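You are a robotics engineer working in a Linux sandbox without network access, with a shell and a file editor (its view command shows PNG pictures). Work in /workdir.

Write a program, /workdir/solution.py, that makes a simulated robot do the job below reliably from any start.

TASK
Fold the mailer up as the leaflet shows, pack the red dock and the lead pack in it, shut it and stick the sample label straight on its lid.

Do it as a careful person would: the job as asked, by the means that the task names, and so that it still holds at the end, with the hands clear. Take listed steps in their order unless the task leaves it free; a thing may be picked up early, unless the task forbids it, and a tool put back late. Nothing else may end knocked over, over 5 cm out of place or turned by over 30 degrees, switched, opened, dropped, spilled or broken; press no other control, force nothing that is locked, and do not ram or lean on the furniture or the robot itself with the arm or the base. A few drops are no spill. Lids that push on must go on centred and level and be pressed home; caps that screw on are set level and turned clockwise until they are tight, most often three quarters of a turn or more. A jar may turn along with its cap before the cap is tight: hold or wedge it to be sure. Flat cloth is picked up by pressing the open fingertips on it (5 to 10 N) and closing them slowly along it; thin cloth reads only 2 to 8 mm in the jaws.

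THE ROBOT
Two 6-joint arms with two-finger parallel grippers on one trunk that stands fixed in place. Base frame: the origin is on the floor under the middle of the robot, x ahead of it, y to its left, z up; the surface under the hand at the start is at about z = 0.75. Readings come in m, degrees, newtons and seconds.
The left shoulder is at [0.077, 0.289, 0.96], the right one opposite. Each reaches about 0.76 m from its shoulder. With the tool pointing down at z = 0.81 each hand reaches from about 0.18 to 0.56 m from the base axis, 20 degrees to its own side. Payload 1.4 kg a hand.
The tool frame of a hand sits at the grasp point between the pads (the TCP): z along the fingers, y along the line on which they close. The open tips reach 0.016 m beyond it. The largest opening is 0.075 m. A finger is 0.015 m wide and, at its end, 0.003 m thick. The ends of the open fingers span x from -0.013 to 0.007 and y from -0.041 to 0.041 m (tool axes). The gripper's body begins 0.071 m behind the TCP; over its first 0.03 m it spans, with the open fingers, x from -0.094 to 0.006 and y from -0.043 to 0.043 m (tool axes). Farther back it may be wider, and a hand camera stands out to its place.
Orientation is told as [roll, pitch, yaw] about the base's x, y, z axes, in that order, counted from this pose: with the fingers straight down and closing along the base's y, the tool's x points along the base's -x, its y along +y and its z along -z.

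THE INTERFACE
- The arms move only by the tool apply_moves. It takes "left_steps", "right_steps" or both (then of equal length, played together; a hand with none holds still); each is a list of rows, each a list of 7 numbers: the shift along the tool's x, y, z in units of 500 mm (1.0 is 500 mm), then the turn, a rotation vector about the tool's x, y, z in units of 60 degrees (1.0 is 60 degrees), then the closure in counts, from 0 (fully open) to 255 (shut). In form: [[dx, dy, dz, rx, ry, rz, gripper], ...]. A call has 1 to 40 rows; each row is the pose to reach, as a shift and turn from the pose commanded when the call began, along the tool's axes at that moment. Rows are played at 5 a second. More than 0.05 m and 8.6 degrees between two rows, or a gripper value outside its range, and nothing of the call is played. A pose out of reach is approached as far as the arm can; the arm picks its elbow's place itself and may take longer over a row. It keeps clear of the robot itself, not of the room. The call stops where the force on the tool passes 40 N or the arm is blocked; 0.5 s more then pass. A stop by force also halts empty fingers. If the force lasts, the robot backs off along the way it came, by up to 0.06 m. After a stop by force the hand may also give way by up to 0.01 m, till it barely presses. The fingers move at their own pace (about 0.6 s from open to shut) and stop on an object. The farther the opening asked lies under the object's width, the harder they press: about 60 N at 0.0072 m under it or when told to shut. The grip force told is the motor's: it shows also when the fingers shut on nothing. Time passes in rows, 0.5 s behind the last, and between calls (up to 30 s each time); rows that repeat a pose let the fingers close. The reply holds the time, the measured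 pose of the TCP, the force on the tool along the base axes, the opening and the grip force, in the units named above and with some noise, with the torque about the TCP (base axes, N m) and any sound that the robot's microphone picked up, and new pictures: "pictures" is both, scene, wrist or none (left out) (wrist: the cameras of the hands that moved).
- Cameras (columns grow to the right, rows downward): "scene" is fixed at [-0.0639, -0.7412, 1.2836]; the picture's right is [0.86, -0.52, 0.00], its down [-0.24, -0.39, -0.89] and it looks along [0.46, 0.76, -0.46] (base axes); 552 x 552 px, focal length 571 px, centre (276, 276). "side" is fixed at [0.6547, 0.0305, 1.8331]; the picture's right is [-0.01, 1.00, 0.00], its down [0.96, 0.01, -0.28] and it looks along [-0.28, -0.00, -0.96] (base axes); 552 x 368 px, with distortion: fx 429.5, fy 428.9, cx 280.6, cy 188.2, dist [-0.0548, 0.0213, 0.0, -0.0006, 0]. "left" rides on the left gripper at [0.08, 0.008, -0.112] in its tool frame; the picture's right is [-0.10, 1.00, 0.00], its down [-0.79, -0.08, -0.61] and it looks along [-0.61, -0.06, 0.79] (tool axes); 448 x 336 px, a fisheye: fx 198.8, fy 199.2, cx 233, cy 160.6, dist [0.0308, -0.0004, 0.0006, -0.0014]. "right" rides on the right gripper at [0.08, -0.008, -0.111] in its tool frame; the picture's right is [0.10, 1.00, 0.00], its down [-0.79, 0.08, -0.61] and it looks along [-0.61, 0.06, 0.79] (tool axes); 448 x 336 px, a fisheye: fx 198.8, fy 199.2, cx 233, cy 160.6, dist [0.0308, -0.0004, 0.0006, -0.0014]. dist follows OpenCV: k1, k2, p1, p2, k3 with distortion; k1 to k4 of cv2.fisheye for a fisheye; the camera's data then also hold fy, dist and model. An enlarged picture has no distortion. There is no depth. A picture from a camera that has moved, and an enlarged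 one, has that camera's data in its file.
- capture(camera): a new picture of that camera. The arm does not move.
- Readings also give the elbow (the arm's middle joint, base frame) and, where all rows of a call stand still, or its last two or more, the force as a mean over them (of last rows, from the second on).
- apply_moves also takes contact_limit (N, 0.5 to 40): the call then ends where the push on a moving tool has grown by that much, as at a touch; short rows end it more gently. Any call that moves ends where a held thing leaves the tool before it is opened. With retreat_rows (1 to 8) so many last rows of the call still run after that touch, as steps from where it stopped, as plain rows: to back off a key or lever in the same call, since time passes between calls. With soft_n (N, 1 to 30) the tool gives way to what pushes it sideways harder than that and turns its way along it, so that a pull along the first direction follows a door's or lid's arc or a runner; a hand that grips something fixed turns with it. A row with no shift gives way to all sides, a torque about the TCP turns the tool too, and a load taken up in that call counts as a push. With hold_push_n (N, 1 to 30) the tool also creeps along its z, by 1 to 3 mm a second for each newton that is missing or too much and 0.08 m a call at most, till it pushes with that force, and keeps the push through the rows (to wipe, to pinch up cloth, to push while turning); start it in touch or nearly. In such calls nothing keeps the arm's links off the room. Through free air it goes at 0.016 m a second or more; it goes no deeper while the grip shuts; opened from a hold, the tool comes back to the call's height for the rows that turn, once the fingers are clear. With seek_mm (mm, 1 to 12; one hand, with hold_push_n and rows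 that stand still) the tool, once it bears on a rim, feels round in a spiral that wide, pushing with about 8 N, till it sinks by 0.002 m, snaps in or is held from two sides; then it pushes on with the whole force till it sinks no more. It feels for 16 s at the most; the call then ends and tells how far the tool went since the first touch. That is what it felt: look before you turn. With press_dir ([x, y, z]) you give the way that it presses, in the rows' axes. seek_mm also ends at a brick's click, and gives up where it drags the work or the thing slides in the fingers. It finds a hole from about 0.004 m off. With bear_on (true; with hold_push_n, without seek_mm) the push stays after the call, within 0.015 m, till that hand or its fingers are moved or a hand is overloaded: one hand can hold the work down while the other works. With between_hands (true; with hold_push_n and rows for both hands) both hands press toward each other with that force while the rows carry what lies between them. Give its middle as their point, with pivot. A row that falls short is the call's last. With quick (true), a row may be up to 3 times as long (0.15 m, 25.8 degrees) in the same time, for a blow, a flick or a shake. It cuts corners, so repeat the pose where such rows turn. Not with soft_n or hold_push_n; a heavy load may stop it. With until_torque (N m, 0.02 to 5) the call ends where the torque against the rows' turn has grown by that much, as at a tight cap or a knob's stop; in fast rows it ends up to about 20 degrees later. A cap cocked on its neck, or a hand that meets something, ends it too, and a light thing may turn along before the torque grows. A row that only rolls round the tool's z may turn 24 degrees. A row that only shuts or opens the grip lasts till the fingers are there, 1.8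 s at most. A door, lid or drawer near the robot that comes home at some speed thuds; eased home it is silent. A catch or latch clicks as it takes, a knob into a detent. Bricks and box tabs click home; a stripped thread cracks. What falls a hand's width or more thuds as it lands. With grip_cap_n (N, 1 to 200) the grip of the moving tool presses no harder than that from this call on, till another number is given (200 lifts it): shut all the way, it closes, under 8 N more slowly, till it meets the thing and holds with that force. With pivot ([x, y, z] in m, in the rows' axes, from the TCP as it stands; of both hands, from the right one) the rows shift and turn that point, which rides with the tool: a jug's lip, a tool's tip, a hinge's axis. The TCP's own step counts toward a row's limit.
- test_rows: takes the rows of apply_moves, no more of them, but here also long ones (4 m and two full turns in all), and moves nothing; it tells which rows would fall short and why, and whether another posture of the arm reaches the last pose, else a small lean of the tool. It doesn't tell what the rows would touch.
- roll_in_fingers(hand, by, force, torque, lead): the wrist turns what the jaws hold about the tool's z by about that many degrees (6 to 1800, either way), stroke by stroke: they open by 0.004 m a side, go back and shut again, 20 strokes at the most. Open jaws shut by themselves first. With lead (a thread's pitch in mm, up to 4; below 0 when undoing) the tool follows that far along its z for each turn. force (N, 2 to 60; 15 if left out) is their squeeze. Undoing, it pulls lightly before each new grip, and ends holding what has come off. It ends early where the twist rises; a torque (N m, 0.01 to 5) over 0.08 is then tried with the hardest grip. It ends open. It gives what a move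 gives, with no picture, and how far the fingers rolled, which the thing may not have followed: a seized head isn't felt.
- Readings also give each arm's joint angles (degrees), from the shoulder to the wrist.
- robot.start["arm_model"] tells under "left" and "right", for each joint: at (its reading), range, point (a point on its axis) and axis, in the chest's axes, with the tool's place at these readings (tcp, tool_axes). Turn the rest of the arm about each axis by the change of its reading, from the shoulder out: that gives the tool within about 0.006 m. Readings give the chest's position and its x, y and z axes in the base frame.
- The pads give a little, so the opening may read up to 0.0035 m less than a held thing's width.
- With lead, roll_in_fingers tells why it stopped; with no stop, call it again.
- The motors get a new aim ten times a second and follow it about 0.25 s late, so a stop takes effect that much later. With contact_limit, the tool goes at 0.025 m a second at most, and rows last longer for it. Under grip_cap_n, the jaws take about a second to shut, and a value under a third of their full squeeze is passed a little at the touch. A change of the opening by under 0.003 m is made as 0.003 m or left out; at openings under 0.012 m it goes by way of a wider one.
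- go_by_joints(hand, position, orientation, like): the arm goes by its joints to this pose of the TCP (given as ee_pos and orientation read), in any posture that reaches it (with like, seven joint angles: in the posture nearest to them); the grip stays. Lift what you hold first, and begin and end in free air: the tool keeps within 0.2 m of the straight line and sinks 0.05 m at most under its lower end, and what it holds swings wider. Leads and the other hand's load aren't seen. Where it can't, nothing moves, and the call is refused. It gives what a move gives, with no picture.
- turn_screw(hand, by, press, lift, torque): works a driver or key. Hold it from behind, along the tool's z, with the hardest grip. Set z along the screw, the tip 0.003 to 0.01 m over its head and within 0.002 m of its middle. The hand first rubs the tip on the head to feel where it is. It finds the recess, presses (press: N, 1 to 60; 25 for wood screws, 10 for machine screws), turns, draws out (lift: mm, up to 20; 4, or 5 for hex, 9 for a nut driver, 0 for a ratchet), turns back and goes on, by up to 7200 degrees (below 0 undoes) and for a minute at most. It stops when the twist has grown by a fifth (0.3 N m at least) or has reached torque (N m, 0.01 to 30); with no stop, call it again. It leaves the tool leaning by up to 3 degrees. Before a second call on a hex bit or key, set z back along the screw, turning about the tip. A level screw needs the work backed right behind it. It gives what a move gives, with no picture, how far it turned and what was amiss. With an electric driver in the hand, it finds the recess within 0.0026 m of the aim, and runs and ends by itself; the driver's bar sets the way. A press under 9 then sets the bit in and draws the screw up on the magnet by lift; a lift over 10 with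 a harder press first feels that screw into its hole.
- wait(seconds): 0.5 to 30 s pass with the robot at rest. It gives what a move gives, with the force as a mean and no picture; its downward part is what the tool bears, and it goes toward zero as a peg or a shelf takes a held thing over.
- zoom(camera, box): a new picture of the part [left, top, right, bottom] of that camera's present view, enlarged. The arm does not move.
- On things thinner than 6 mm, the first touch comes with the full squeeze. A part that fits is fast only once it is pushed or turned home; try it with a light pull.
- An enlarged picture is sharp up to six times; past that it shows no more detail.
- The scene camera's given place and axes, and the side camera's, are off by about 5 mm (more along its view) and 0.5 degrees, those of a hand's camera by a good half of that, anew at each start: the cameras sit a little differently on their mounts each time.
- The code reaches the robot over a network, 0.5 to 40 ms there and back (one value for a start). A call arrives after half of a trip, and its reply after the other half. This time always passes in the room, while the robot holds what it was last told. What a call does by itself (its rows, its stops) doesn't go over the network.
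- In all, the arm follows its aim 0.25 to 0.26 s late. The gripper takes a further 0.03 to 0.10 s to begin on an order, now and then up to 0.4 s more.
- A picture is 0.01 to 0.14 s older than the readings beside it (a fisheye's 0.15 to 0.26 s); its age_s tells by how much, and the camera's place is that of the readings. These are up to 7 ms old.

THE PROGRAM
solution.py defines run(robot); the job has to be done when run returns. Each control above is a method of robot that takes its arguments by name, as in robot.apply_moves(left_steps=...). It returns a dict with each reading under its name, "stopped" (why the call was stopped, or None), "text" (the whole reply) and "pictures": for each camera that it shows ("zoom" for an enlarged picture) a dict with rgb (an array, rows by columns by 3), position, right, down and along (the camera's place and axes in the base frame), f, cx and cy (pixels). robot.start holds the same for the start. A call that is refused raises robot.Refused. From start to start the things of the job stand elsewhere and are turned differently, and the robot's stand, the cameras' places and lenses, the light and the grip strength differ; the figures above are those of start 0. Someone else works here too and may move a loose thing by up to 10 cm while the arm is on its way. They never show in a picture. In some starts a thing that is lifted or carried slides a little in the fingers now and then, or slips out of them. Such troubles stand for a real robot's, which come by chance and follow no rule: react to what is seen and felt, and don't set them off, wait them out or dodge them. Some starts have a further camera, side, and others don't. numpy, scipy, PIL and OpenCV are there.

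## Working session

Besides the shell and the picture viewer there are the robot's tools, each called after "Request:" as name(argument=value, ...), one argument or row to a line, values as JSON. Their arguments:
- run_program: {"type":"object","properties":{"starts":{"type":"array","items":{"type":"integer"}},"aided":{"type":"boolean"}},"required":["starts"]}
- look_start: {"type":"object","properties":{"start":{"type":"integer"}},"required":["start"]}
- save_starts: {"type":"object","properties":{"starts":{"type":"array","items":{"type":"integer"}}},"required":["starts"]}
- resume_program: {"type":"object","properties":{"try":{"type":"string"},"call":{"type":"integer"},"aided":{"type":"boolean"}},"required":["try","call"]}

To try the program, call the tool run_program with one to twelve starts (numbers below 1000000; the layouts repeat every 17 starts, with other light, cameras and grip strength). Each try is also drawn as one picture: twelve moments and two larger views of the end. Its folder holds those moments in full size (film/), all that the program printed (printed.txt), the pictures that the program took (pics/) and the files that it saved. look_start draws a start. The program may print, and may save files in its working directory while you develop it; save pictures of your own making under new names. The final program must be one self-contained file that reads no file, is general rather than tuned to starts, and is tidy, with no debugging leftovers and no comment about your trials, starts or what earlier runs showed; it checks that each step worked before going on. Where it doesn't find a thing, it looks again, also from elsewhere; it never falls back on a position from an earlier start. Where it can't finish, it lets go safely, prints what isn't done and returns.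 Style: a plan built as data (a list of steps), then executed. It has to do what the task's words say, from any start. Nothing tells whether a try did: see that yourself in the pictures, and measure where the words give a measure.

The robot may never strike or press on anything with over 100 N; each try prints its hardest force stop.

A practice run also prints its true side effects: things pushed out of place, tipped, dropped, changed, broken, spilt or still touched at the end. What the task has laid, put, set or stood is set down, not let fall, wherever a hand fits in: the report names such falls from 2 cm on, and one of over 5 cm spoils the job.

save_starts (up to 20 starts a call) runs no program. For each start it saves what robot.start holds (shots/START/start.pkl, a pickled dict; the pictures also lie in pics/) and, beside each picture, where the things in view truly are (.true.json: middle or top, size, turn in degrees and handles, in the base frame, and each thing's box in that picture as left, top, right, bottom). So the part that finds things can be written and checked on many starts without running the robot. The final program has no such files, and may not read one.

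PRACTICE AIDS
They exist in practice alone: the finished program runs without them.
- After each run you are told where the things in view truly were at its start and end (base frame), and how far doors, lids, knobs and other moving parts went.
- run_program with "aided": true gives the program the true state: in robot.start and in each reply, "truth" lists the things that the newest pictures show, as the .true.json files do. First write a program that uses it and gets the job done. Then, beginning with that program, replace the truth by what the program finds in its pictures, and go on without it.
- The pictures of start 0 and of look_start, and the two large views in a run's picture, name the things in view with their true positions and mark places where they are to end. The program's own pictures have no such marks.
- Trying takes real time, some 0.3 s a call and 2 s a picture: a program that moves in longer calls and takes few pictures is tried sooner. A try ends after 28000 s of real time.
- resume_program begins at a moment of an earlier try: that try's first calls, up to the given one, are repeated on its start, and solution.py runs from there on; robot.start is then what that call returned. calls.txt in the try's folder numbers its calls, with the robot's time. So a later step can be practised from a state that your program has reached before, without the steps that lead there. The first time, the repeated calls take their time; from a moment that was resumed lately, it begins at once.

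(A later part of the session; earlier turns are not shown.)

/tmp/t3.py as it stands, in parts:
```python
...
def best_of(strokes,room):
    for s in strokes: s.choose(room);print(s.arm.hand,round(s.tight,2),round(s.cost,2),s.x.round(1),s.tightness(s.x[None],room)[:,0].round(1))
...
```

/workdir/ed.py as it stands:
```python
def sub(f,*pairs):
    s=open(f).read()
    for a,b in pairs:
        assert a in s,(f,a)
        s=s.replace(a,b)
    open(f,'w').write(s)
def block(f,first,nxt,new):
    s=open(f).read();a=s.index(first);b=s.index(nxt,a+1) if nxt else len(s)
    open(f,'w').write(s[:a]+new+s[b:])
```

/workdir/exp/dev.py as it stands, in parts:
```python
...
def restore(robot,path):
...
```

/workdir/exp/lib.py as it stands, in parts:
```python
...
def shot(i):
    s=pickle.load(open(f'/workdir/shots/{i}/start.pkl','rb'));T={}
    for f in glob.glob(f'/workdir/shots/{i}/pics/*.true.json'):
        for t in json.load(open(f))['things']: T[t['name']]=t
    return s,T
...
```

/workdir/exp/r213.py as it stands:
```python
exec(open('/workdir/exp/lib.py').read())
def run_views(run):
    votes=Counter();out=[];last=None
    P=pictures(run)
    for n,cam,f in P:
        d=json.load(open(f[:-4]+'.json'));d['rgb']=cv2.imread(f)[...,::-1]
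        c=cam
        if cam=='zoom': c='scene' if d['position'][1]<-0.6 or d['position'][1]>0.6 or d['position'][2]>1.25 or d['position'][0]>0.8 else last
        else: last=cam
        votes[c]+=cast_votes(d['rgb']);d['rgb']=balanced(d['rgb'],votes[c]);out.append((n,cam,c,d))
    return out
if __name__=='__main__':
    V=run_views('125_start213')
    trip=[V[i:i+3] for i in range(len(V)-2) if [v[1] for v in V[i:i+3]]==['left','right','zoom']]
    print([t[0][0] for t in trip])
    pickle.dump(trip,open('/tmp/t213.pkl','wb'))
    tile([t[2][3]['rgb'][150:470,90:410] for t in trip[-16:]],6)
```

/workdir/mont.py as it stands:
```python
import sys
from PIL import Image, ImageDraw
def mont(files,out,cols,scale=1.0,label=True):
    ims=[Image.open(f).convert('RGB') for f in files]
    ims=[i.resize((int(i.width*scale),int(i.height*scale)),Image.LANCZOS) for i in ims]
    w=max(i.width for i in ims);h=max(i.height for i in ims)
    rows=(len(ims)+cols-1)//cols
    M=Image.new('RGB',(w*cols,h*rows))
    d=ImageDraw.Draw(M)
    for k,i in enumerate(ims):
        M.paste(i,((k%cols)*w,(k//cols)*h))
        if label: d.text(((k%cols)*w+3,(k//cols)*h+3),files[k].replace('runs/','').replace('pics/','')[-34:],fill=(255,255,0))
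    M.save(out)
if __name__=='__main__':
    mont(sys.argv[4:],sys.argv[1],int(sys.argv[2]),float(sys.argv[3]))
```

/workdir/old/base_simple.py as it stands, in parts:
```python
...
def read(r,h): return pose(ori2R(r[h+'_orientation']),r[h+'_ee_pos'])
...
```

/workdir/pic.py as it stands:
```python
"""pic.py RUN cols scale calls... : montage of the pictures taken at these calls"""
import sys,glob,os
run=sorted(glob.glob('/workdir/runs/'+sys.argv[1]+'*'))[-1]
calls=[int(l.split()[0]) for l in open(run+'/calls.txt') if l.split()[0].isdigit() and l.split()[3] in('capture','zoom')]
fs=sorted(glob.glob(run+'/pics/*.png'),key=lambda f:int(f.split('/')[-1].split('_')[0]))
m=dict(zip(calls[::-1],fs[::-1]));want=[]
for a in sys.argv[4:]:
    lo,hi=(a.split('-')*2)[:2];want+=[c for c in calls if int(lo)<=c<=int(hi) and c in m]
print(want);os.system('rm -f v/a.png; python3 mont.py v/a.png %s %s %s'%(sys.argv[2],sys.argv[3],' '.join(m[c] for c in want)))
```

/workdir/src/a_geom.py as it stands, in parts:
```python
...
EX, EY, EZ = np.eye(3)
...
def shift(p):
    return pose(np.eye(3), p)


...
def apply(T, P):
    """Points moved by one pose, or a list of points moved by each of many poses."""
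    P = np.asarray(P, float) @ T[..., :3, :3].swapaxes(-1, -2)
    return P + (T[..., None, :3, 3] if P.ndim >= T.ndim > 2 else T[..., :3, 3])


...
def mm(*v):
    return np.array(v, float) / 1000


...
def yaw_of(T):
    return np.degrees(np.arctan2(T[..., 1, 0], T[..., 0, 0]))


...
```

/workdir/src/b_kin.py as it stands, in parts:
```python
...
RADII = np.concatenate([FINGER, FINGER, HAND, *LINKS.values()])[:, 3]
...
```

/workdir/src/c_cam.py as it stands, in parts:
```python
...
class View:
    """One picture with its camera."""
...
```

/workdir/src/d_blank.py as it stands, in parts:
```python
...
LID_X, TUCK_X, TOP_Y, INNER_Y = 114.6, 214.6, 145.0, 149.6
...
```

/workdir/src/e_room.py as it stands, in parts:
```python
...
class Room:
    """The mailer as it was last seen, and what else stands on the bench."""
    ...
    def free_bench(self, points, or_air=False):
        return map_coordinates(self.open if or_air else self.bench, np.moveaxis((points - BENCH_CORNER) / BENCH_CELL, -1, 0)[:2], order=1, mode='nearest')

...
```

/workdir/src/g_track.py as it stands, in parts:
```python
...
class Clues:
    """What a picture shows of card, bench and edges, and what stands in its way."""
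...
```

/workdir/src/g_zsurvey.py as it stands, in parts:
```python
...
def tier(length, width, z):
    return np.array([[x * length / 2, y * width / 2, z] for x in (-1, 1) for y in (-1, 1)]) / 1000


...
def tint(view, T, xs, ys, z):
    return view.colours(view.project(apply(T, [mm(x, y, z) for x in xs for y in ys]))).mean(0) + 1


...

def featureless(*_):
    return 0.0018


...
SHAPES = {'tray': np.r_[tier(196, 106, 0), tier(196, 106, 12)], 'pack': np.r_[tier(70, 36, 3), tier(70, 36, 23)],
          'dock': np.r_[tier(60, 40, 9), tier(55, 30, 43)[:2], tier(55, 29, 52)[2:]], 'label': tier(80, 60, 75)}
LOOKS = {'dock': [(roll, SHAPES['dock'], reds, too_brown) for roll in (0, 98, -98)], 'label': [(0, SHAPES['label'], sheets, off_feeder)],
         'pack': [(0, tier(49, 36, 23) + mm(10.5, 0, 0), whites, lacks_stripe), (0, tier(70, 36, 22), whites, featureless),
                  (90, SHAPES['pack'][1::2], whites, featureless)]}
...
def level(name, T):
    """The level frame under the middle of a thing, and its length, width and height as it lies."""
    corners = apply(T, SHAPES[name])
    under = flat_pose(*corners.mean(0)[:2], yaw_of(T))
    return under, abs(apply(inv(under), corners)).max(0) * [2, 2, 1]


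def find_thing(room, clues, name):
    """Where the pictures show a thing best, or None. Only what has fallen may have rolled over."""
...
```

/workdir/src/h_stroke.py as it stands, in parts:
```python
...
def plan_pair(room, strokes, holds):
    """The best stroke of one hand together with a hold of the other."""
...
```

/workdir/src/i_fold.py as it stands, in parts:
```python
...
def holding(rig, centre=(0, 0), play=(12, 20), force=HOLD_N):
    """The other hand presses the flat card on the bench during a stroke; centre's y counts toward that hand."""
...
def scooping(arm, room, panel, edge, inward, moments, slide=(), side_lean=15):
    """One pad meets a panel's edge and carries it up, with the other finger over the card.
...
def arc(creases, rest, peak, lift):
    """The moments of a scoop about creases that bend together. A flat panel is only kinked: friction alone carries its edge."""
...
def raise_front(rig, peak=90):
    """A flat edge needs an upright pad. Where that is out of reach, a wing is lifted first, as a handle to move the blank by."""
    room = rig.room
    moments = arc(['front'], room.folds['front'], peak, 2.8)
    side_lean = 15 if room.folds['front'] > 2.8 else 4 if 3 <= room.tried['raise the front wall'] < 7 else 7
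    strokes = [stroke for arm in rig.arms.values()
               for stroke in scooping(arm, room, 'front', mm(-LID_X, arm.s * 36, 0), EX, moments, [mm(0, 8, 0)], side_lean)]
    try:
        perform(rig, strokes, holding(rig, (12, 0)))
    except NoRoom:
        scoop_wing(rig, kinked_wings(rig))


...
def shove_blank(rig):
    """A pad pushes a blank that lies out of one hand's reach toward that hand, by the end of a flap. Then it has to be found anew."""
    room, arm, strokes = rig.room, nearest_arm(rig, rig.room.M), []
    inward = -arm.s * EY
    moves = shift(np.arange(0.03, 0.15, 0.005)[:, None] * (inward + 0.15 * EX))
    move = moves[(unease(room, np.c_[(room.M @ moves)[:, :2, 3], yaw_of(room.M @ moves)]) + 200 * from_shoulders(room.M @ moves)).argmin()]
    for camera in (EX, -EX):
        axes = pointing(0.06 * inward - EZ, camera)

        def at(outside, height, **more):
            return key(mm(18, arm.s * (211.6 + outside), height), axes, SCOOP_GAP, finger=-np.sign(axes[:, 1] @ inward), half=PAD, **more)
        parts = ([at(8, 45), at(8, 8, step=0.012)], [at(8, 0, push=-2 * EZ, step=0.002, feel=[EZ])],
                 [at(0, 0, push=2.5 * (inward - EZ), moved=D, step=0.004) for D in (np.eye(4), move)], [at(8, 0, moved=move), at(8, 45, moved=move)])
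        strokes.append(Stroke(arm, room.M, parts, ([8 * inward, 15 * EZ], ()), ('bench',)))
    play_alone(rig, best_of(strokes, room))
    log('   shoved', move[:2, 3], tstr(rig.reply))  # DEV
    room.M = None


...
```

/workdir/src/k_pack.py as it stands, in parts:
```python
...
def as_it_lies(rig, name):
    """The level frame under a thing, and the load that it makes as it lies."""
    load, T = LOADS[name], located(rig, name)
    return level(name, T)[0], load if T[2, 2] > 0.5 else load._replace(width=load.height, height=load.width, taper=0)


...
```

```bash
cd /workdir && cat > /tmp/f16.py <<'E'
exec(open('/workdir/exp/lib.py').read())
log=lambda *a:0
class R: start=shot(3)[0];Refused=Exception
S={'114_start118': 77, '117_start169': 113, '120_start186': 75}
for run,n in S.items():
    rig=restore(R,'%s@%d'%(run,n))[0];room=rig.room
    for dx,d in((0,8),(0,0),(0,-8),(0,-16),(-8,-4),(8,-4)):
        M0=room.M;room.M=M0@shift(mm(dx,d,0));out=[]
        for y,sl,lean in((36,8,7),(36,8,11),(28,3,7),(28,3,10),(23,1,10)):
            strokes=[stroke for arm in [rig.right] for stroke in scooping(arm, room, 'front', mm(-LID_X, arm.s * y, 0), EX, arc(['front'],0,90,2.8), [mm(0, sl, 0)], lean)]
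            st,h=plan_pair(room,strokes,holding(rig,(12,0)))
            out.append('b%3d t%.2f/%.2f l%2.0f y%3.0f'%(room.free_bench(apply(room.M,[mm(-LID_X,-y,0)]))[0]*1e3,st.tight,h.tight,2*np.tanh(st.x[0]/2)*lean,-y+2*np.tanh(st.x[4]/2)*sl))
        print(run[-3:],'%2d %3d'%(dx,d),' | '.join(out))
        room.M=M0
E
time python3 /tmp/f16.py | cut -c1-170; for d in runs/1[12]*; do [ -f $d/log.txt ] && awk -v d=$d '/^## raise the front/{f=1;n=0} /^## set|^## lift/{f=0} f&&/^   plan/{n++; if(n==2&&!p){print d, prev; p=1}; prev=$0}' $d/log.txt; done | cut -c1-110
```

```text
118  0   8 b 12 t0.47/0.03 l12 y-49 | b 12 t0.37/0.08 l13 y-47 | b 17 t1.44/0.14 l10 y-31 | b 17 t0.66/0.16 l16 y-33 | b 20 t1.01/0.11 l17 y-24
118  0   0 b  4 t0.29/0.18 l11 y-49 | b  4 t0.35/0.06 l13 y-42 | b 12 t0.77/0.00 l13 y-33 | b 12 t0.54/0.15 l14 y-32 | b 15 t0.74/0.26 l15 y-24
118  0  -8 b -7 t0.85/0.00 l12 y-50 | b -7 t0.74/0.21 l14 y-49 | b  4 t0.54/0.12 l12 y-32 | b  4 t0.39/0.25 l13 y-31 | b  9 t0.55/0.00 l14 y-24
118  0 -16 b-14 t0.64/0.35 l11 y-49 | b-14 t0.54/0.07 l13 y-49 | b -7 t1.24/0.19 l13 y-33 | b -7 t0.88/0.00 l16 y-32 | b  0 t1.15/0.00 l17 y-24
118 -8  -4 b -9 t1.47/0.00 l 5 y-47 | b -9 t1.01/0.19 l17 y-50 | b  1 t1.61/0.00 l 7 y-31 | b  1 t1.61/0.15 l 6 y-31 | b  8 t1.01/0.20 l16 y-24
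118  8  -4 b  6 t0.48/0.11 l12 y-49 | b  6 t0.23/0.21 l15 y-45 | b 13 t1.31/0.19 l 9 y-31 | b 13 t0.40/0.00 l17 y-31 | b 17 t0.53/0.15 l18 y-24
169  0   8 b 13 t0.53/0.14 l12 y-49 | b 13 t0.47/0.17 l13 y-48 | b 18 t1.49/0.11 l 9 y-31 | b 18 t0.94/0.07 l16 y-33 | b 20 t1.22/0.12 l17 y-24
169  0   0 b  6 t0.48/0.00 l11 y-47 | b  6 t0.30/0.24 l12 y-48 | b 13 t1.42/0.20 l 9 y-31 | b 13 t0.64/0.00 l15 y-32 | b 16 t0.95/0.03 l16 y-24
169  0  -8 b -5 t1.11/0.13 l12 y-50 | b -5 t0.76/0.05 l16 y-49 | b  6 t0.54/0.23 l12 y-32 | b  6 t0.50/0.20 l13 y-31 | b 11 t0.67/0.02 l15 y-24
169  0 -16 b-12 t0.80/0.00 l12 y-50 | b-12 t0.59/0.00 l15 y-49 | b -5 t1.52/0.00 l 5 y-31 | b -5 t1.01/0.00 l17 y-32 | b  1 t1.58/0.17 l 5 y-24
169 -8  -4 b -8 t1.52/0.00 l 5 y-48 | b -8 t1.08/0.00 l19 y-51 | b  3 t1.18/0.19 l12 y-33 | b  3 t0.92/0.16 l16 y-33 | b  9 t1.23/0.11 l17 y-24
169  8  -4 b  8 t0.47/0.08 l12 y-50 | b  8 t0.29/0.29 l14 y-46 | b 14 t1.36/0.18 l 9 y-31 | b 14 t0.37/0.12 l16 y-32 | b 18 t0.50/0.04 l18 y-24
186  0   8 b 14 t0.51/0.18 l13 y-49 | b 14 t0.50/0.27 l13 y-49 | b 19 t1.53/0.00 l 9 y-31 | b 19 t0.88/0.02 l17 y-32 | b 21 t1.19/0.26 l17 y-24
186  0   0 b  8 t0.39/0.08 l11 y-48 | b  8 t0.37/0.00 l12 y-47 | b 14 t1.47/0.11 l 9 y-31 | b 14 t0.68/0.30 l14 y-33 | b 18 t0.94/0.08 l16 y-24
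186  0  -8 b -3 t1.07/0.00 l12 y-50 | b -3 t0.85/0.23 l15 y-49 | b  8 t0.56/0.02 l13 y-32 | b  8 t0.56/0.15 l13 y-30 | b 12 t0.68/0.16 l15 y-24
186  0 -16 b-11 t0.78/0.05 l12 y-50 | b-11 t0.74/0.12 l13 y-49 | b -3 t1.57/0.00 l 4 y-31 | b -3 t1.05/0.00 l17 y-33 | b  4 t0.55/0.19 l13 y-23
186 -8  -4 b -5 t1.57/0.03 l 6 y-47 | b -5 t1.14/0.00 l18 y-50 | b  6 t1.18/0.13 l12 y-33 | b  6 t0.90/0.42 l16 y-32 | b 10 t1.21/0.27 l17 y-24
186  8  -4 b  9 t0.46/0.28 l13 y-50 | b  9 t0.25/0.38 l15 y-45 | b 15 t1.41/0.00 l 9 y-31 | b 15 t0.37/0.17 l17 y-31 | b 19 t0.55/0.12 l18 y-24
runs/110_start144    plan left 2 1.93 [-1.4  0.1  0.1 -0.5  2.3] 0.0 [ 0.9  0.3  0.7  0.1 -0.3]
runs/114_start118    plan right 3 1.28 [ 2.1  0.2  0.1  0.3 -1.8] 0.08 [-0.3  0.9 -0.1  0.4 -0.1]
runs/114_start135    plan right 3 1.31 [ 2.   0.2  0.   0.4 -1.9] 0.05 [-0.4  0.5 -0.6  0.2  0.2]
runs/114_start163    plan right 2 1.8 [ 3.1  0.8  0.  -0.2 -2.9] 0.02 [-1.   0.5 -0.7  0.5  0.5]
runs/117_start178    plan left 1 2.08 [-2.2 -0.3  0.1 -0.6  2.5] 0.0 [ 0.9  0.3  0.7  0.4 -0.3]
runs/117_start180    plan right 3 1.43 [ 2.6  0.5  0.4 -0.2 -2.9] 0.01 [-0.1  1.5  0.3  0.2  0. ]
runs/120_start195    plan left 1 2.09 [-2.2 -0.1  0.2 -0.3  2.4] 0.1 [0.6 1.  0.1 0.7 0.2]
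runs/120_start197    plan right 3 1.47 [ 2.6  0.5  0.4  0.2 -2.7] 0.0 [-1.   0.6 -0.5  0.   0.6]
real	0m57.954s
user	0m57.673s
sys	0m0.472s
```

```bash
cd /workdir && PYTHONPATH=. python3 - <<'E'
from ed import *
sub('src/i_fold.py',('''    """A flat edge needs an upright pad. Where that is out of reach, a wing is lifted first, as a handle to move the blank by."""
''','''    """A flat edge needs an upright pad. Where that has no room, even nearer the middle, a wing is lifted first, as a handle to move the blank by."""
'''),("""    strokes = [stroke for arm in rig.arms.values()
               for stroke in scooping(arm, room, 'front', mm(-LID_X, arm.s * 36, 0), EX, moments, [mm(0, 8, 0)], side_lean)]
    try:
""","""    strokes, nearer = ([stroke for arm in rig.arms.values()
                        for stroke in scooping(arm, room, 'front', mm(-LID_X, arm.s * y, 0), EX, moments, [mm(0, play, 0)], side_lean + more)]
                       for y, play, more in ((36, 8, 0), (28, 3, 3)))
    if best_of(strokes, room).tight > 0.85 > best_of(nearer, room).tight:
        strokes = nearer
    try:
"""),("(inward + 0.15 * EX))","(inward + 0.22 * EX))"))
sub('src/g_zsurvey.py',("""def featureless(*_):""",'''def lacks_feet(view, T):
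    """The dock's light underside has a dark foot at each end."""
    middle = tint(view, T, (-8, 8), (-8, 8), 44).sum()
    feet = max(min(tint(view, T, [s * x], (-6, 0, 6), 44).sum() for x in range(18, 30, 2)) for s in (1, -1))
    return 0.001 + (feet > 0.6 * middle)


def featureless(*_):'''),
("""LOOKS = {'dock': [(roll, SHAPES['dock'], reds, too_brown) for roll in (0, 98, -98)], 'label': [(0, SHAPES['label'], sheets, off_feeder)],
""","""LOOKS = {'dock': [(roll, SHAPES['dock'], reds, too_brown) for roll in (0, 98, -98)] + [(180, tier(63, 42, 10), whites, lacks_feet)],
         'label': [(0, SHAPES['label'], sheets, off_feeder)],
"""))
sub('src/k_pack.py',("""    return level(name, T)[0], load if T[2, 2] > 0.5 else load._replace(width=load.height, height=load.width, taper=0)
""","""    if abs(T[2, 2]) < 0.5:
        load = load._replace(width=load.height, height=load.width)
    return level(name, T)[0], load._replace(taper=load.taper * (T[2, 2] > 0.5))
"""))
E
cat > /tmp/u222.py <<'E'
__name__='x';exec(open('/workdir/exp/r213.py').read())
out=[];log=lambda *a:out.append(a[-1])
room=Room();room.fallen={'dock':True}
for run,lo,hi in(('128_start222',478,592),):
    for n,cam,c,d in run_views(run):
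        if lo<=n<=hi:
            V=View(d);T=find_thing(room,[Clues(V,np.full((2*len(RADII),3),9.0),[])],'dock')
            if T is not None: print(n,cam[:2],out[-1],(level('dock',T)[0][:2,3]*1e3).round(),round(float(yaw_of(T))),T[2,2].round(1),end=' | ')
E
time python3 /tmp/u222.py
```

```text
479 le 3.5 [ 433. -280.] 12 -0.1 | 480 ri 0.8 [ 430. -304.] 151 1.0 | 481 zo 0.0 [ 439. -305.] 153 1.0 | 483 ri 2.3 [ 426. -298.] -42 -0.1 | 487 ri 1.9 [ 440. -314.] 152 1.0 | 488 sc 1.2 [ 440. -305.] 153 1.0 | 492 ri 1.8 [ 440. -312.] 152 1.0 | 493 sc 1.2 [ 439. -305.] 153 1.0 | 496 ri 0.6 [ 439. -302.] 150 1.0 | 497 zo 0.4 [ 438. -302.] 149 1.0 | 504 le 2.9 [ 428. -284.] -168 -0.1 | 505 ri 1.0 [ 424. -307.] 166 1.0 | 506 zo 0.1 [ 433. -307.] 167 1.0 | 508 ri 2.4 [ 416. -298.] 166 1.0 | 512 ri 1.6 [ 433. -316.] 167 1.0 | 513 sc 1.3 [ 433. -307.] 169 1.0 | 517 ri 1.5 [ 432. -316.] 166 1.0 | 518 sc 1.3 [ 433. -307.] 166 1.0 | 521 ri 0.6 [ 431. -308.] 167 1.0 | 522 zo 0.1 [ 432. -308.] 166 1.0 | 562 zo 3.3 [ 489. -121.] 36 -1.0 | 568 zo 3.3 [ 480. -115.] 32 -1.0 | 
real	0m21.490s
user	0m20.588s
sys	0m0.731s
```

```bash
cd /workdir && ls && ls src old | head -80 && diff -r src old/src_128
```

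```text
__pycache__
agains.py
dr.sh
dry.py
ears.py
ed.py
ends.py
exp
film.py
final.py
kinks.py
last.sh
lids.py
log.txt
mk.sh
mont.py
old
pic.py
pics
pl.sh
rolls.py
runs
shots
solution.py
src
st.py
start0
sum.sh
unused.py
v
old:
base_simple.py
cam.py
final_088.py
kin.py
src1
src2
src_107
src_110
src_114
src_116
src_117
src_118
src_125
src_128

src:
a_geom.py
b_kin.py
c_cam.py
d_blank.py
e_room.py
f_rig.py
g_acalib.py
g_track.py
g_zsurvey.py
h_stroke.py
i_fold.py
j_lid.py
k_pack.py
l_label.py
p_plan.py
diff -r src/g_zsurvey.py old/src_128/g_zsurvey.py
48,54d47
< def lacks_feet(view, T):
<     """The dock's light underside has a dark foot at each end."""
<     middle = tint(view, T, (-8, 8), (-8, 8), 44).sum()
<     feet = max(min(tint(view, T, [s * x], (-6, 0, 6), 44).sum() for x in range(18, 30, 2)) for s in (1, -1))
<     return 0.001 + (feet > 0.6 * middle)
< 
< 
62,63c55
< LOOKS = {'dock': [(roll, SHAPES['dock'], reds, too_brown) for roll in (0, 98, -98)] + [(180, tier(63, 42, 10), whites, lacks_feet)],
<          'label': [(0, SHAPES['label'], sheets, off_feeder)],
---
> LOOKS = {'dock': [(roll, SHAPES['dock'], reds, too_brown) for roll in (0, 98, -98)], 'label': [(0, SHAPES['label'], sheets, off_feeder)],
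diff -r src/i_fold.py old/src_128/i_fold.py
154c154
<     """A flat edge needs an upright pad. Where that has no room, even nearer the middle, a wing is lifted first, as a handle to move the blank by."""
---
>     """A flat edge needs an upright pad. Where that is out of reach, a wing is lifted first, as a handle to move the blank by."""
158,162c158,159
<     strokes, nearer = ([stroke for arm in rig.arms.values()
<                         for stroke in scooping(arm, room, 'front', mm(-LID_X, arm.s * y, 0), EX, moments, [mm(0, play, 0)], side_lean + more)]
<                        for y, play, more in ((36, 8, 0), (28, 3, 3)))
<     if best_of(strokes, room).tight > 0.85 > best_of(nearer, room).tight:
<         strokes = nearer
---
>     strokes = [stroke for arm in rig.arms.values()
>                for stroke in scooping(arm, room, 'front', mm(-LID_X, arm.s * 36, 0), EX, moments, [mm(0, 8, 0)], side_lean)]
381c378
<     moves = shift(np.arange(0.03, 0.15, 0.005)[:, None] * (inward + 0.22 * EX))
---
>     moves = shift(np.arange(0.03, 0.15, 0.005)[:, None] * (inward + 0.15 * EX))
diff -r src/k_pack.py old/src_128/k_pack.py
13,15c13
<     if abs(T[2, 2]) < 0.5:
<         load = load._replace(width=load.height, height=load.width)
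<     return level(name, T)[0], load._replace(taper=load.taper * (T[2, 2] > 0.5))
---
>     return level(name, T)[0], load if T[2, 2] > 0.5 else load._replace(width=load.height, height=load.width, taper=0)
```

```bash
cd /workdir && cat /tmp/u222.py; cat src/g_zsurvey.py
```

```text
__name__='x';exec(open('/workdir/exp/r213.py').read())
out=[];log=lambda *a:out.append(a[-1])
room=Room();room.fallen={'dock':True}
for run,lo,hi in(('128_start222',478,592),):
    for n,cam,c,d in run_views(run):
        if lo<=n<=hi:
            V=View(d);T=find_thing(room,[Clues(V,np.full((2*len(RADII),3),9.0),[])],'dock')
            if T is not None: print(n,cam[:2],out[-1],(level('dock',T)[0][:2,3]*1e3).round(),round(float(yaw_of(T))),T[2,2].round(1),end=' | ')
# ---------------------------------------------------------------- the other things
# Each has a frame on the bench, with x along its long side.
def tier(length, width, z):
    return np.array([[x * length / 2, y * width / 2, z] for x in (-1, 1) for y in (-1, 1)]) / 1000


def reds(view):
    return [view.smooth[..., 0] > level * view.smooth[..., 1:].max(-1) + 5 for level in (1.25, 1.55, 1.9)]


def whites(view):
    low, high = view.smooth.min(-1), view.smooth.max(-1)
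    return [(low > level) & (low > 0.72 * high) for level in (70, 100, 130, 160, 195)]


def sheets(view):
    """What is white, with and without narrow strips, such as the feeder's shiny bar."""
    masks, width = whites(view), 2 * round(0.0045 * view.f[0] / max(view.T[2, 3] - TABLE_Z - 0.06, 0.08)) + 1
    for mask in map(np.uint8, masks[:]):
        cv2.drawContours(mask, cv2.findContours(mask, cv2.RETR_EXTERNAL, cv2.CHAIN_APPROX_NONE)[0], -1, 1, cv2.FILLED)
        disc = cv2.getStructuringElement(cv2.MORPH_ELLIPSE, (width, width))
        masks.append(mask & cv2.dilate(cv2.morphologyEx(mask, cv2.MORPH_OPEN, disc), np.ones((3, 3)), iterations=width // 12) > 0)
    return masks


def tint(view, T, xs, ys, z):
    return view.colours(view.project(apply(T, [mm(x, y, z) for x in xs for y in ys]))).mean(0) + 1


def too_brown(view, T):
    """Card in warm light comes near the dock's hue, but not near its depth."""
    red, green, _ = tint(view, T, (-15, 0, 15), (-8, 8), 35)
    return 1.0 if red < 1.7 * green else -0.001


def lacks_stripe(view, T):
    """The pack's top is white but for a deep blue end."""
    _, green, blue = tint(view, T, (-32, -18), (-9, 0, 9), 23) / tint(view, T, (-8, 20), (-12, 12), 23)
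    return 0.005 * max(1.55 - blue / green, 0)


def off_feeder(view, T):
    """The label lies on a dark feeder, and the end with the bar code stands out, toward the worker."""
    bars, gap_in_text, feeder = (tint(view, T, xs, range(-16, 17, 2), 75).sum() for xs in ((-23, -20, -17), (17, 20, 23), (52, 60, 68)))
    return 0.001 * (bars > gap_in_text) + (feeder > 0.5 * gap_in_text or T[:2, 0] @ T[:2, 3] < 0)


def lacks_feet(view, T):
    """The dock's light underside has a dark foot at each end."""
    middle = tint(view, T, (-8, 8), (-8, 8), 44).sum()
    feet = max(min(tint(view, T, [s * x], (-6, 0, 6), 44).sum() for x in range(18, 30, 2)) for s in (1, -1))
    return 0.001 + (feet > 0.6 * middle)


def featureless(*_):
    return 0.0018


# The corners of each thing, and the looks that it may have: how far it has rolled over, an outline in some colours, and what speaks against it.
SHAPES = {'tray': np.r_[tier(196, 106, 0), tier(196, 106, 12)], 'pack': np.r_[tier(70, 36, 3), tier(70, 36, 23)],
          'dock': np.r_[tier(60, 40, 9), tier(55, 30, 43)[:2], tier(55, 29, 52)[2:]], 'label': tier(80, 60, 75)}
LOOKS = {'dock': [(roll, SHAPES['dock'], reds, too_brown) for roll in (0, 98, -98)] + [(180, tier(63, 42, 10), whites, lacks_feet)],
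         'label': [(0, SHAPES['label'], sheets, off_feeder)],
         'pack': [(0, tier(49, 36, 23) + mm(10.5, 0, 0), whites, lacks_stripe), (0, tier(70, 36, 22), whites, featureless),
                  (90, SHAPES['pack'][1::2], whites, featureless)]}
TRAY_MASK = np.pad(np.ones((39, 21)), ((10, 10), (19, 19)))
IN_REACH = [(x, y, 0) for y in (-0.42, -0.25, -0.08, 0.08, 0.25, 0.42) for x in (0.32, 0.48)]
BESIDE = [(0.16, -0.52, -70), (0.16, 0.52, 70)]


def outlines(clue, masks):
    found = []
    for mask in masks(clue.view):
        mask = cv2.morphologyEx(np.uint8(mask & (clue.maps[..., 2] > 0)), cv2.MORPH_CLOSE, np.ones((3, 3)))
        found += cv2.findContours(cv2.morphologyEx(mask, cv2.MORPH_OPEN, np.ones((3, 3))), cv2.RETR_EXTERNAL, cv2.CHAIN_APPROX_NONE)[0]
    return [outline[:, 0] for outline in found if len(outline) > 40]


def fit_outline(view, outline, corners):
    """The place of a convex thing that would show that outline, and the misfit (m)."""
    eye, rays = view.T[:3, 3], view.rays(outline[::len(outline) // 80 + 1]) @ view.T[:3, :3].T
    middle = view.on_plane(outline.mean(0), TABLE_Z + corners[:, 2].mean())
    if not (-0.1 < middle[0] < 0.85 and abs(middle[1]) < 0.8) or rays[:, 2].max() > -0.15:
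        return None, 1.0
    across, distance = pointing(middle - eye, view.T[:3, 0]), norm(middle - eye)

    def flat(rays):
        rays = rays @ across
        return distance * rays[:, :2] / rays[:, 2:]

    def placed(x):
        return flat_pose(*x) @ shift(-corners.mean(0) * [1, 1, 0])

    def hull(x):
        return ConvexHull(flat(apply(placed(x), corners) - eye))

    def misfit(x):
        sides = hull(x).equations
        return (seen @ sides[:, :2].T + sides[:, 2]).max(1) + 0.5 * distance / view.f[0]
    seen = flat(rays)
    if not 0.6 < cv2.contourArea(np.float32(1000 * seen)) / 1e6 / hull([*middle[:2], 45]).volume < 1.6:
        return None, 1.0
    firsts = sorted(([*middle[:2], yaw] for yaw in range(-180, 180, 24)), key=lambda x: np.minimum(abs(misfit(x)), 0.008).mean())
    fit = min((least_squares(misfit, x, x_scale=[1, 1, 1500], loss='cauchy', f_scale=0.001, max_nfev=12) for x in firsts[:3]), key=lambda fit: fit.cost)
    return placed(fit.x), np.minimum(abs(fit.fun), 0.005).mean()


def rolled(name, roll):
    """How a thing lies that has rolled so far about its long side."""
    _, y, z = turned(rot(EX, roll), SHAPES[name]).T
    return pose(rot(EX, roll), [0, -y.mean(), bool(roll) * (0.002 - z.min())])


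def level(name, T):
    """The level frame under the middle of a thing, and its length, width and height as it lies."""
    corners = apply(T, SHAPES[name])
    under = flat_pose(*corners.mean(0)[:2], yaw_of(T))
    return under, abs(apply(inv(under), corners)).max(0) * [2, 2, 1]


def find_thing(room, clues, name):
    """Where the pictures show a thing best, or None. Only what has fallen may have rolled over."""
    found = [(0.0038, None)]
    for roll, corners, masks, doubt in LOOKS[name]:
        corners = apply(rolled(name, roll), corners)
        for c in clues if name in room.fallen or not roll else []:
            for outline in outlines(c, masks):
                T, misfit = fit_outline(c.view, outline, corners)
                if T is not None:
                    found += [(misfit + norm(T[:3, 3] - c.view.T[:3, 3]) / c.view.f[0] + doubt(c.view, place), place @ rolled(name, roll))
                              for place in (T, T @ turn_about(corners.mean(0), EZ, 180))]
    log('   find', name, round(min(f[0] for f in found) * 1e3, 1))  # DEV
    return min(found, key=lambda f: f[0])[1]


def note_thing(room, name, T):
    """The arms keep off the room beside the robot that lies farther out than the feeder: it is not looked at."""
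    room.places[name], (under, (length, width, height)) = T, level(name, T)
    room.things[name] = block(under, length + 0.004, width + 0.004, -0.05, height + 0.003)
    if name == 'label':
        room.places['feeder'], room.things['feeder'] = T, block(T @ shift(mm(43, 0, 0)), 0.118, 0.12, -0.05, 0.075)
        room.keep_off['unseen'] = block(shift([T[0, 3] - 0.65, max(T[1, 3] + 0.12, 0.375) + 0.5, 0]), 1, 1, 0, 2)


def depth_within(mask):
    return BENCH_CELL * (cv2.distanceTransform(np.uint8(mask), cv2.DIST_L2, 3) - cv2.distanceTransform(1 - np.uint8(mask), cv2.DIST_L2, 3))


def note_leaflet(room, grid, hidden, light):
    """The leaflet is what hides most of the bench behind something light. It leans away from the mailer."""
    labels = cv2.connectedComponents(hidden)[1]
    areas = np.bincount(labels[light & (labels > 0)], minlength=1) * BENCH_CELL ** 2
    if areas.max() > 0.005:
        outline = cv2.convexHull(np.float32(grid[labels == areas.argmax(), :2]))
        corners = (cv2.approxPolyDP(outline, slack, True)[:, 0] for slack in np.arange(0.002, 0.1, 0.002))
        planes = slab(next(few for few in corners if len(few) <= 8), 0, TABLE_Z + 0.26)
        planes += np.outer(0.58 * planes[:, :2] @ max(planes[:8], key=room.M[:, 3].dot)[:2], [0, 0, 1, -TABLE_Z])
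        room.keep_off['leaflet'] = planes / norm(planes[:, :3])[:, None]


def map_bench(room, clues):
    """How far each spot of the bench lies from its edge and from all that stands on it, the same with the air before it, and where it is best to work."""
    grid = BENCH_CORNER + BENCH_CELL * np.stack(np.meshgrid(np.arange(120), np.arange(200), [0], indexing='ij'), -1)[:, :, 0]
    _, bench, clear, *_ = np.stack([c.at(c.view.project(grid)) for c in clues], 1)
    under = slab_distances(PANEL_SLABS @ inv(all_poses(room.M, room.folds)), grid).min(0) < 0.012
    free = cv2.morphologyEx(np.uint8((bench * clear).any(0) | under), cv2.MORPH_OPEN, np.ones((3, 3)))
    labels = cv2.connectedComponents(free)[1]
    free, within = labels == np.median(labels[under]), np.zeros_like(free)
    cv2.fillConvexPoly(within, cv2.convexHull(np.argwhere(free.T)), 1)
    room.bench = depth_within(cv2.morphologyEx(within & (free | ~clear.any(0)), cv2.MORPH_CLOSE, np.ones((5, 5))))
    before = np.max([room.free_bench(share * grid) for share in np.linspace(0.3, 1, 15)], 0) < 0.012
    room.open = depth_within((room.bench > 0) | before)
    room.middle = min(grid[depth_within(within) > 0.08, :2], key=lambda spot: norm(spot - [0.375, 0]))
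    light = (clear * [c.view.colours(c.view.project(grid)).min(-1) for c in clues]).max(0)
    note_leaflet(room, grid, within & (room.bench < -0.01), light > 1.5 * np.median(light[free]))


def overview(rig, swing=0):
    """Pictures of the whole bench from both raised hands and from the fixed cameras."""
    for arm in rig.arms.values():
        with contextlib.suppress(Trouble):
            rig.travel(arm, home_pose(arm) @ pose(rot(EZ, swing * arm.s), np.zeros(3)), None if arm.load else OPEN)
            rig.calm(arm)
    views = [rig.hand_view(arm) for arm in rig.arms.values()]
    for camera, known in rig.fixed.items():
        views.append(rig.view(camera))
        views[-1].T = known.T
    return [clues_of(rig, view) for view in views]


def survey(rig):
    if rig.room.M is None:
        return
    room, clues = rig.room, overview(rig, 25) + overview(rig, -15)
    tray, score = find_flat([c.view for c in clues], TRAY_MASK, 0.008, is_green, lambda rgb: is_card(rgb) | is_bench(rgb))
    if score > 0.35:
        note_thing(room, 'tray', tray)
    for name in LOOKS:
        if name not in room.packed and (T := find_thing(room, clues, name)) is not None:
            note_thing(room, name, T)
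    if room.bench is None:
        map_bench(room, clues)


def close_up(rig, arm, point, radius=0.07):
    """A hand's picture, whole and enlarged round a point."""
    rig.calm(arm)
    whole = rig.hand_view(arm)
    clues = [clues_of(rig, view) for view in (whole, rig.hand_view(arm, box_round(whole, point, radius)))]
    dump(rig, 'close', clues, truth=rig.reply.get('truth'))  # DEV
    return clues


def look_down(rig, T, height, radius=0.065):
    """Close pictures from above of what stands at T and is so high."""
    arm = nearest_arm(rig, T)
    arm = rig.other(arm) if arm.load else arm
    if not rig.other(arm).load and (above := rig.free_pose(arm, T @ pose(DOWN, mm(20, 0, 190)))) is not None:
        with contextlib.suppress(Trouble):
            rig.clear_way(rig.other(arm), arm.bodies(above, OPEN, NO_PUSH))
            rig.travel(arm, above)
    return close_up(rig, arm, apply(T, height * EZ), radius)


def located(rig, name):
    """Where a thing is. If that is not known, the hands look round anew, then closely at the tray and all over the bench."""
    room = rig.room
    if name not in room.places:
        survey(rig)
    spots = [(*room.places['tray'][:2, 3], 0)] if name in LOADS and 'tray' in room.places else []
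    for spot in (flat_pose(*place) for place in spots + IN_REACH[::1 if name in LOADS else -1] + BESIDE):
        if name not in room.places and room.free_bench(spot[None, :3, 3])[0] > -0.1:
            if (T := find_thing(room, look_down(rig, spot, 0.02, 0.11), name)) is not None:
                note_thing(room, name, T)
    if name not in room.places:
        raise Trouble('the %s is not to be seen' % name)
    return room.places[name]


def forget(room, name):
    room.places.pop(name, None)
    room.things.pop(name, None)


def found_again(room, clues, name, expected):
    """A thing's exact place in close pictures, if it lies about as it was expected."""
    if (T := find_thing(room, clues, name)) is None:
        forget(room, name)
        raise Trouble('the %s is gone' % name)
    rolled_over = abs(T[2, 2] - room.places[name][2, 2]) > 0.5
    note_thing(room, name, turn_about(level(name, T)[0][:3, 3], EZ, 180 * (T[:3, 0] @ expected[:3, 0] < 0)) @ T)
    T = level(name, room.places[name])[0]
    log('   close', ((inv(expected) @ T)[:2, 3] * 1e3).round(1), yaw_of(inv(expected) @ T).round(1))  # DEV
    if rolled_over or max(np.divide(gap(T, expected), (0.02, 20))) > 1:
        raise Trouble('the %s is not where it was' % name)
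    return T


def nearest_arm(rig, T):
    return min(rig.arms.values(), key=lambda arm: norm(T[:3, 3] - CHAIN[arm.hand][0][0]))
```

```bash
cd /workdir && rm -f v/a.png && python3 pic.py 128_start222 4 0.7 533,534,536,537,561,562,567,568; cat exp/r213.py | head -40; cat src/k_pack.py
```

```text
exec(open('/workdir/exp/lib.py').read())
def run_views(run):
    votes=Counter();out=[];last=None
    P=pictures(run)
    for n,cam,f in P:
        d=json.load(open(f[:-4]+'.json'));d['rgb']=cv2.imread(f)[...,::-1]
        c=cam
        if cam=='zoom': c='scene' if d['position'][1]<-0.6 or d['position'][1]>0.6 or d['position'][2]>1.25 or d['position'][0]>0.8 else last
        else: last=cam
        votes[c]+=cast_votes(d['rgb']);d['rgb']=balanced(d['rgb'],votes[c]);out.append((n,cam,c,d))
    return out
if __name__=='__main__':
    V=run_views('125_start213')
    trip=[V[i:i+3] for i in range(len(V)-2) if [v[1] for v in V[i:i+3]]==['left','right','zoom']]
    print([t[0][0] for t in trip])
    pickle.dump(trip,open('/tmp/t213.pkl','wb'))
    tile([t[2][3]['rgb'][150:470,90:410] for t in trip[-16:]],6)


# ---------------------------------------------------------------- packing
PACKING_LEAN, GRIPPED = 26, -0.018
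# A thing's width and height as it lies, how much narrower its top is, the force of the grip, its seat in the mailer, and the hand's lean.
Load = namedtuple('Load', 'name width height taper force seat lean', defaults=[PACKING_LEAN])
LOADS = {load.name: load for load in (Load('pack', 0.036, 0.022, 0, 14, mm(3, -25, 0)), Load('dock', 0.041, 0.049, 0.011, 25, mm(3, 27, 0)))}


def as_it_lies(rig, name):
    """The level frame under a thing, and the load that it makes as it lies."""
    load, T = LOADS[name], located(rig, name)
    if abs(T[2, 2]) < 0.5:
        load = load._replace(width=load.height, height=load.width)
    return level(name, T)[0], load._replace(taper=load.taper * (T[2, 2] > 0.5))


def in_mailer(room, T):
    return (abs((inv(room.M) @ T)[:2, 3]) < mm(50, 75)).all()


def across_load(load, lift, slack=GRIPPED, aside=0.0, **more):
    return key([-0.0105, aside, 0.45 * load.height + lift], rot(-EY, load.lean) @ DOWN, load.width + slack, half=NO_PUSH, **more)


def taking(arm, T, load, slack=0.024):
    at = partial(across_load, load)
    closing = [at(0, share * slack) for share in (0.6, 0.2)]
    parts = [at(0.075, slack)], [at(0.04, slack, step=0.012), at(0, slack)], closing, [at(0.02), at(0.085, step=0.014)]
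    return Stroke(arm, T, parts, ([6 * EX], ()), (load.name, 'tray', 'bench'), reach=0.045, sure=0.5)


def take(rig, name):
    """The hand looks at the thing from right above it, and takes it across its short side, leaning as it must in the mailer if it can."""
    room, (T, load) = rig.room, as_it_lies(rig, name)
    room.things.pop(name, None)
    for lean, slack in product((PACKING_LEAN, 12, 38, -2, 50, -16), (0.024, 0.014, 0.01 - load.taper)):
        load = load._replace(lean=lean)
        stroke = best_of([taking(arm, T @ flat_pose(0, 0, turn, 0), load, slack) for arm in rig.arms.values() for turn in (0, 180)], room)
        if stroke.tight < 0.8:
            break
    else:
        raise NoRoom('no hand gets at the ' + name)
    arm, middle = stroke.arm, 0.45 * load.height * EZ
    log('   plan', arm.hand, lean, slack, load.width, round(stroke.tight, 2), stroke.x.round(1))  # DEV
    rig.clear_way(rig.other(arm), stroke.bodies())
    stroke.come(rig)
    if in_mailer(room, T):
        stroke.sight(rig)
    else:
        stroke.frame = found_again(room, close_up(rig, arm, apply(T, middle)), name, stroke.frame)
    stroke.meet(rig)
    rig.settle(arm, 0.0025, 1)
    rig.grip(arm, load.width + GRIPPED, load.force)
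    arm.load, arm.load_line = (name, load), apply(inv(arm.goal) @ stroke.frame, [middle + x * EX for x in (-0.02, 0, 0.02)])
    forget(room, name)
    stroke.leave(rig)
    check_load(rig, arm)


def check_load(rig, arm):
    rig.flush()
    name = arm.load[0]
    log('   load', round(arm.width * 1e3, 1), rig.reply[arm.hand + '_gripper_force'])  # DEV
    if arm.width < arm.opening + 0.002:
        arm.load, rig.room.fallen[name] = None, True
        rig.grip(arm, OPEN)
        raise Trouble('the %s is not in the hand' % name)


def carrier(rig, name):
    return next((arm for arm in rig.arms.values() if arm.load and arm.load[0] == name), None)


def putting(arm, T, load):
    """The thing comes in from the side, is set down and let go."""
    at = partial(across_load, load)
    parts = ([at(0.088, aside=0.12 * arm.s * (load.lean == PACKING_LEAN)), at(0.085, step=0.02)], [at(0.012, step=0.012)], [at(-0.004, step=0.004)],
             [at(-0.002, 0.009)] * 3 + [at(0.085, 0.009, step=0.014)])
    return Stroke(arm, T, parts, ([1 * EX], ()), ('bench',), sure=0.5)


def packing(arm, room, load):
    return putting(arm, room.M @ shift(load.seat), load)


def putting_aside(arm, room):
    """Puts the load on a free place of the bench that the hand reaches at ease, turned away from its shoulder."""
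    yaw, reach = (v.ravel() for v in np.meshgrid(np.arange(-60, 61, 5), np.arange(0.3, 0.46, 0.03)))
    T, load = flat_pose(*CHAIN[arm.hand][0][0, :2], yaw) @ shift(reach[:, None] * EX), arm.load[1]
    slabs = np.array([BODY['trunk'], *room.things.values(), block(room.M @ shift(0.05 * EX), 0.24, 0.2, 0, 0.1)])
    free = np.minimum(room.free_bench(T[:, :3, 3]), slab_distances(slabs, T[:, :3, 3]).min(0))
    bare = copy.copy(room)
    bare.M = None
    tight = np.max([stroke.tightness(np.zeros((len(T), 1)), bare, moves=T).max(0)
                    for stroke in (putting(arm, np.eye(4), load), taking(arm, np.eye(4), load._replace(lean=PACKING_LEAN)))], 0)
    return putting(arm, T[(np.minimum(free, 0.075) - abs(yaw) / 6000 - 0.03 * tight ** 4).argmax()], load)


def set_down(rig, stroke, into_mailer=False):
    room, arm, name = rig.room, stroke.arm, stroke.arm.load[0]
    log('   plan', arm.hand, round(stroke.tight, 2), stroke.x.round(1))  # DEV
    rig.clear_way(rig.other(arm), stroke.bodies())
    stroke.come(rig)
    check_load(rig, arm)
    if into_mailer:
        stroke.sight(rig)
    stroke.meet(rig)
    if not stroke.work(rig):
        raise Trouble('the %s does not go down' % name)
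    slipped, arm.load = arm.width < arm.opening + 0.002, None
    if slipped or name in room.fallen:
        room.fallen[name] = slipped
    stroke.leave(rig)
    note_thing(room, name, stroke.frame)
    rig.grip(arm, OPEN)


def dragging(arm, room, T, load):
    """Shut fingertips draw a thing in the mailer toward its seat."""
    foot = (inv(room.M) @ T)[:3, 3]
    way = unit(load.seat - foot)

    def at(lift, along, push=0.0, **more):
        return key(foot + along * way + (load.height + lift) * EZ, rot(-EY, 12) @ DOWN, push=-push * EZ, **more)
    parts = ([at(0.1, -0.004), at(0.06, -0.004)], [at(0.008, -0.004), at(-0.002, -0.004, 3, step=0.002, feel=[EZ]), at(-0.002, -0.004, 6)],
             [at(-0.002, along, 6, step=0.003, ways=way) for along in (0.007, 0.018)], [at(0.01, 0.018), at(0.1, 0.018, step=0.014)])
    return Stroke(arm, room.M, parts, ([14 * EY, 8 * EX, 20 * EZ], ()), (), sure=0.5)


def get_at(rig, name):
    """Draws a thing away from the wall that it lies against, or takes the mailer away from it."""
    room, (T, load) = rig.room, as_it_lies(rig, name)
    try:
        if in_mailer(room, T):
            perform(rig, [dragging(arm, room, T, load) for arm in rig.arms.values()], steadying(rig))
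        else:
            place_mailer(rig, to_pack)
    finally:
        forget(room, name)


def pack(rig, name):
    """A thing that had to be taken with another lean is first set down where it can be taken anew."""
    if not carrier(rig, name):
        try:
            take(rig, name)
        except NoRoom:
            return get_at(rig, name)
    room, arm = rig.room, carrier(rig, name)
    if arm.load[1].lean != PACKING_LEAN:
        return set_down(rig, putting_aside(arm, room).choose(room))
    stroke = packing(arm, room, arm.load[1]).choose(room)
    if stroke.tight < 0.9 or not make_room(rig, [stroke], stroke.tight):
        set_down(rig, stroke, True)


def look_inside(rig):
    """Notes what has been set down in the mailer, clear of the wings and the tuck. What cannot be set right in it is at last left as it lies."""
    look(rig)
    room, clues = rig.room, look_down(rig, rig.room.M, 0.02)
    for name in LOADS:
        if not carrier(rig, name) and (T := find_thing(room, clues, name)) is not None and gap(T, room.M)[0] < 0.15:
            log('   inside', name, ((inv(room.M) @ level(name, T)[0])[:2, 3] * 1e3).round(1), yaw_of(inv(room.M) @ T).round(1), T[2, 2].round(1))  # DEV
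            note_thing(room, name, T)
            room.packed.discard(name)
            clear = (abs(apply(inv(room.M) @ T, SHAPES[name]) - mm(11, 0, 0))[:, :2] < mm(50, 63)).all()
            if clear and not room.fallen.get(name) or in_mailer(room, T) and room.tried['pack the ' + name] >= 7:
                room.packed.add(name)
                forget(room, name)


def look_at_lid(rig):
    """The open box's rim can pass for a shut lid, but not while the dock is to be seen."""
    room = rig.room
    look(rig)
    if room.folds['lid'] > 80 and find_thing(room, look_down(rig, room.M, 0.02), 'dock') is not None:
        room.folds['lid'], room.worked = 0.0, dict(SHUT_LID)
        look(rig)Traceback (most recent call last):
  File "/workdir/pic.py", line 8, in <module>
    lo,hi=(a.split('-')*2)[:2];want+=[c for c in calls if int(lo)<=c<=int(hi) and c in m]
                                                          ~~~^^^^
ValueError: invalid literal for int() with base 10: '533,534,536,537,561,562,567,568'
```

View /workdir/v/a.png

```text
The path /workdir/v/a.png does not exist. Please provide a valid path.
```

```bash
cd /workdir && rm -f v/a.png && python3 pic.py 128_start222 4 0.7 533 534 536 537 561 562 567 568
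```

```text
[533, 534, 536, 537, 561, 562, 567, 568]
```

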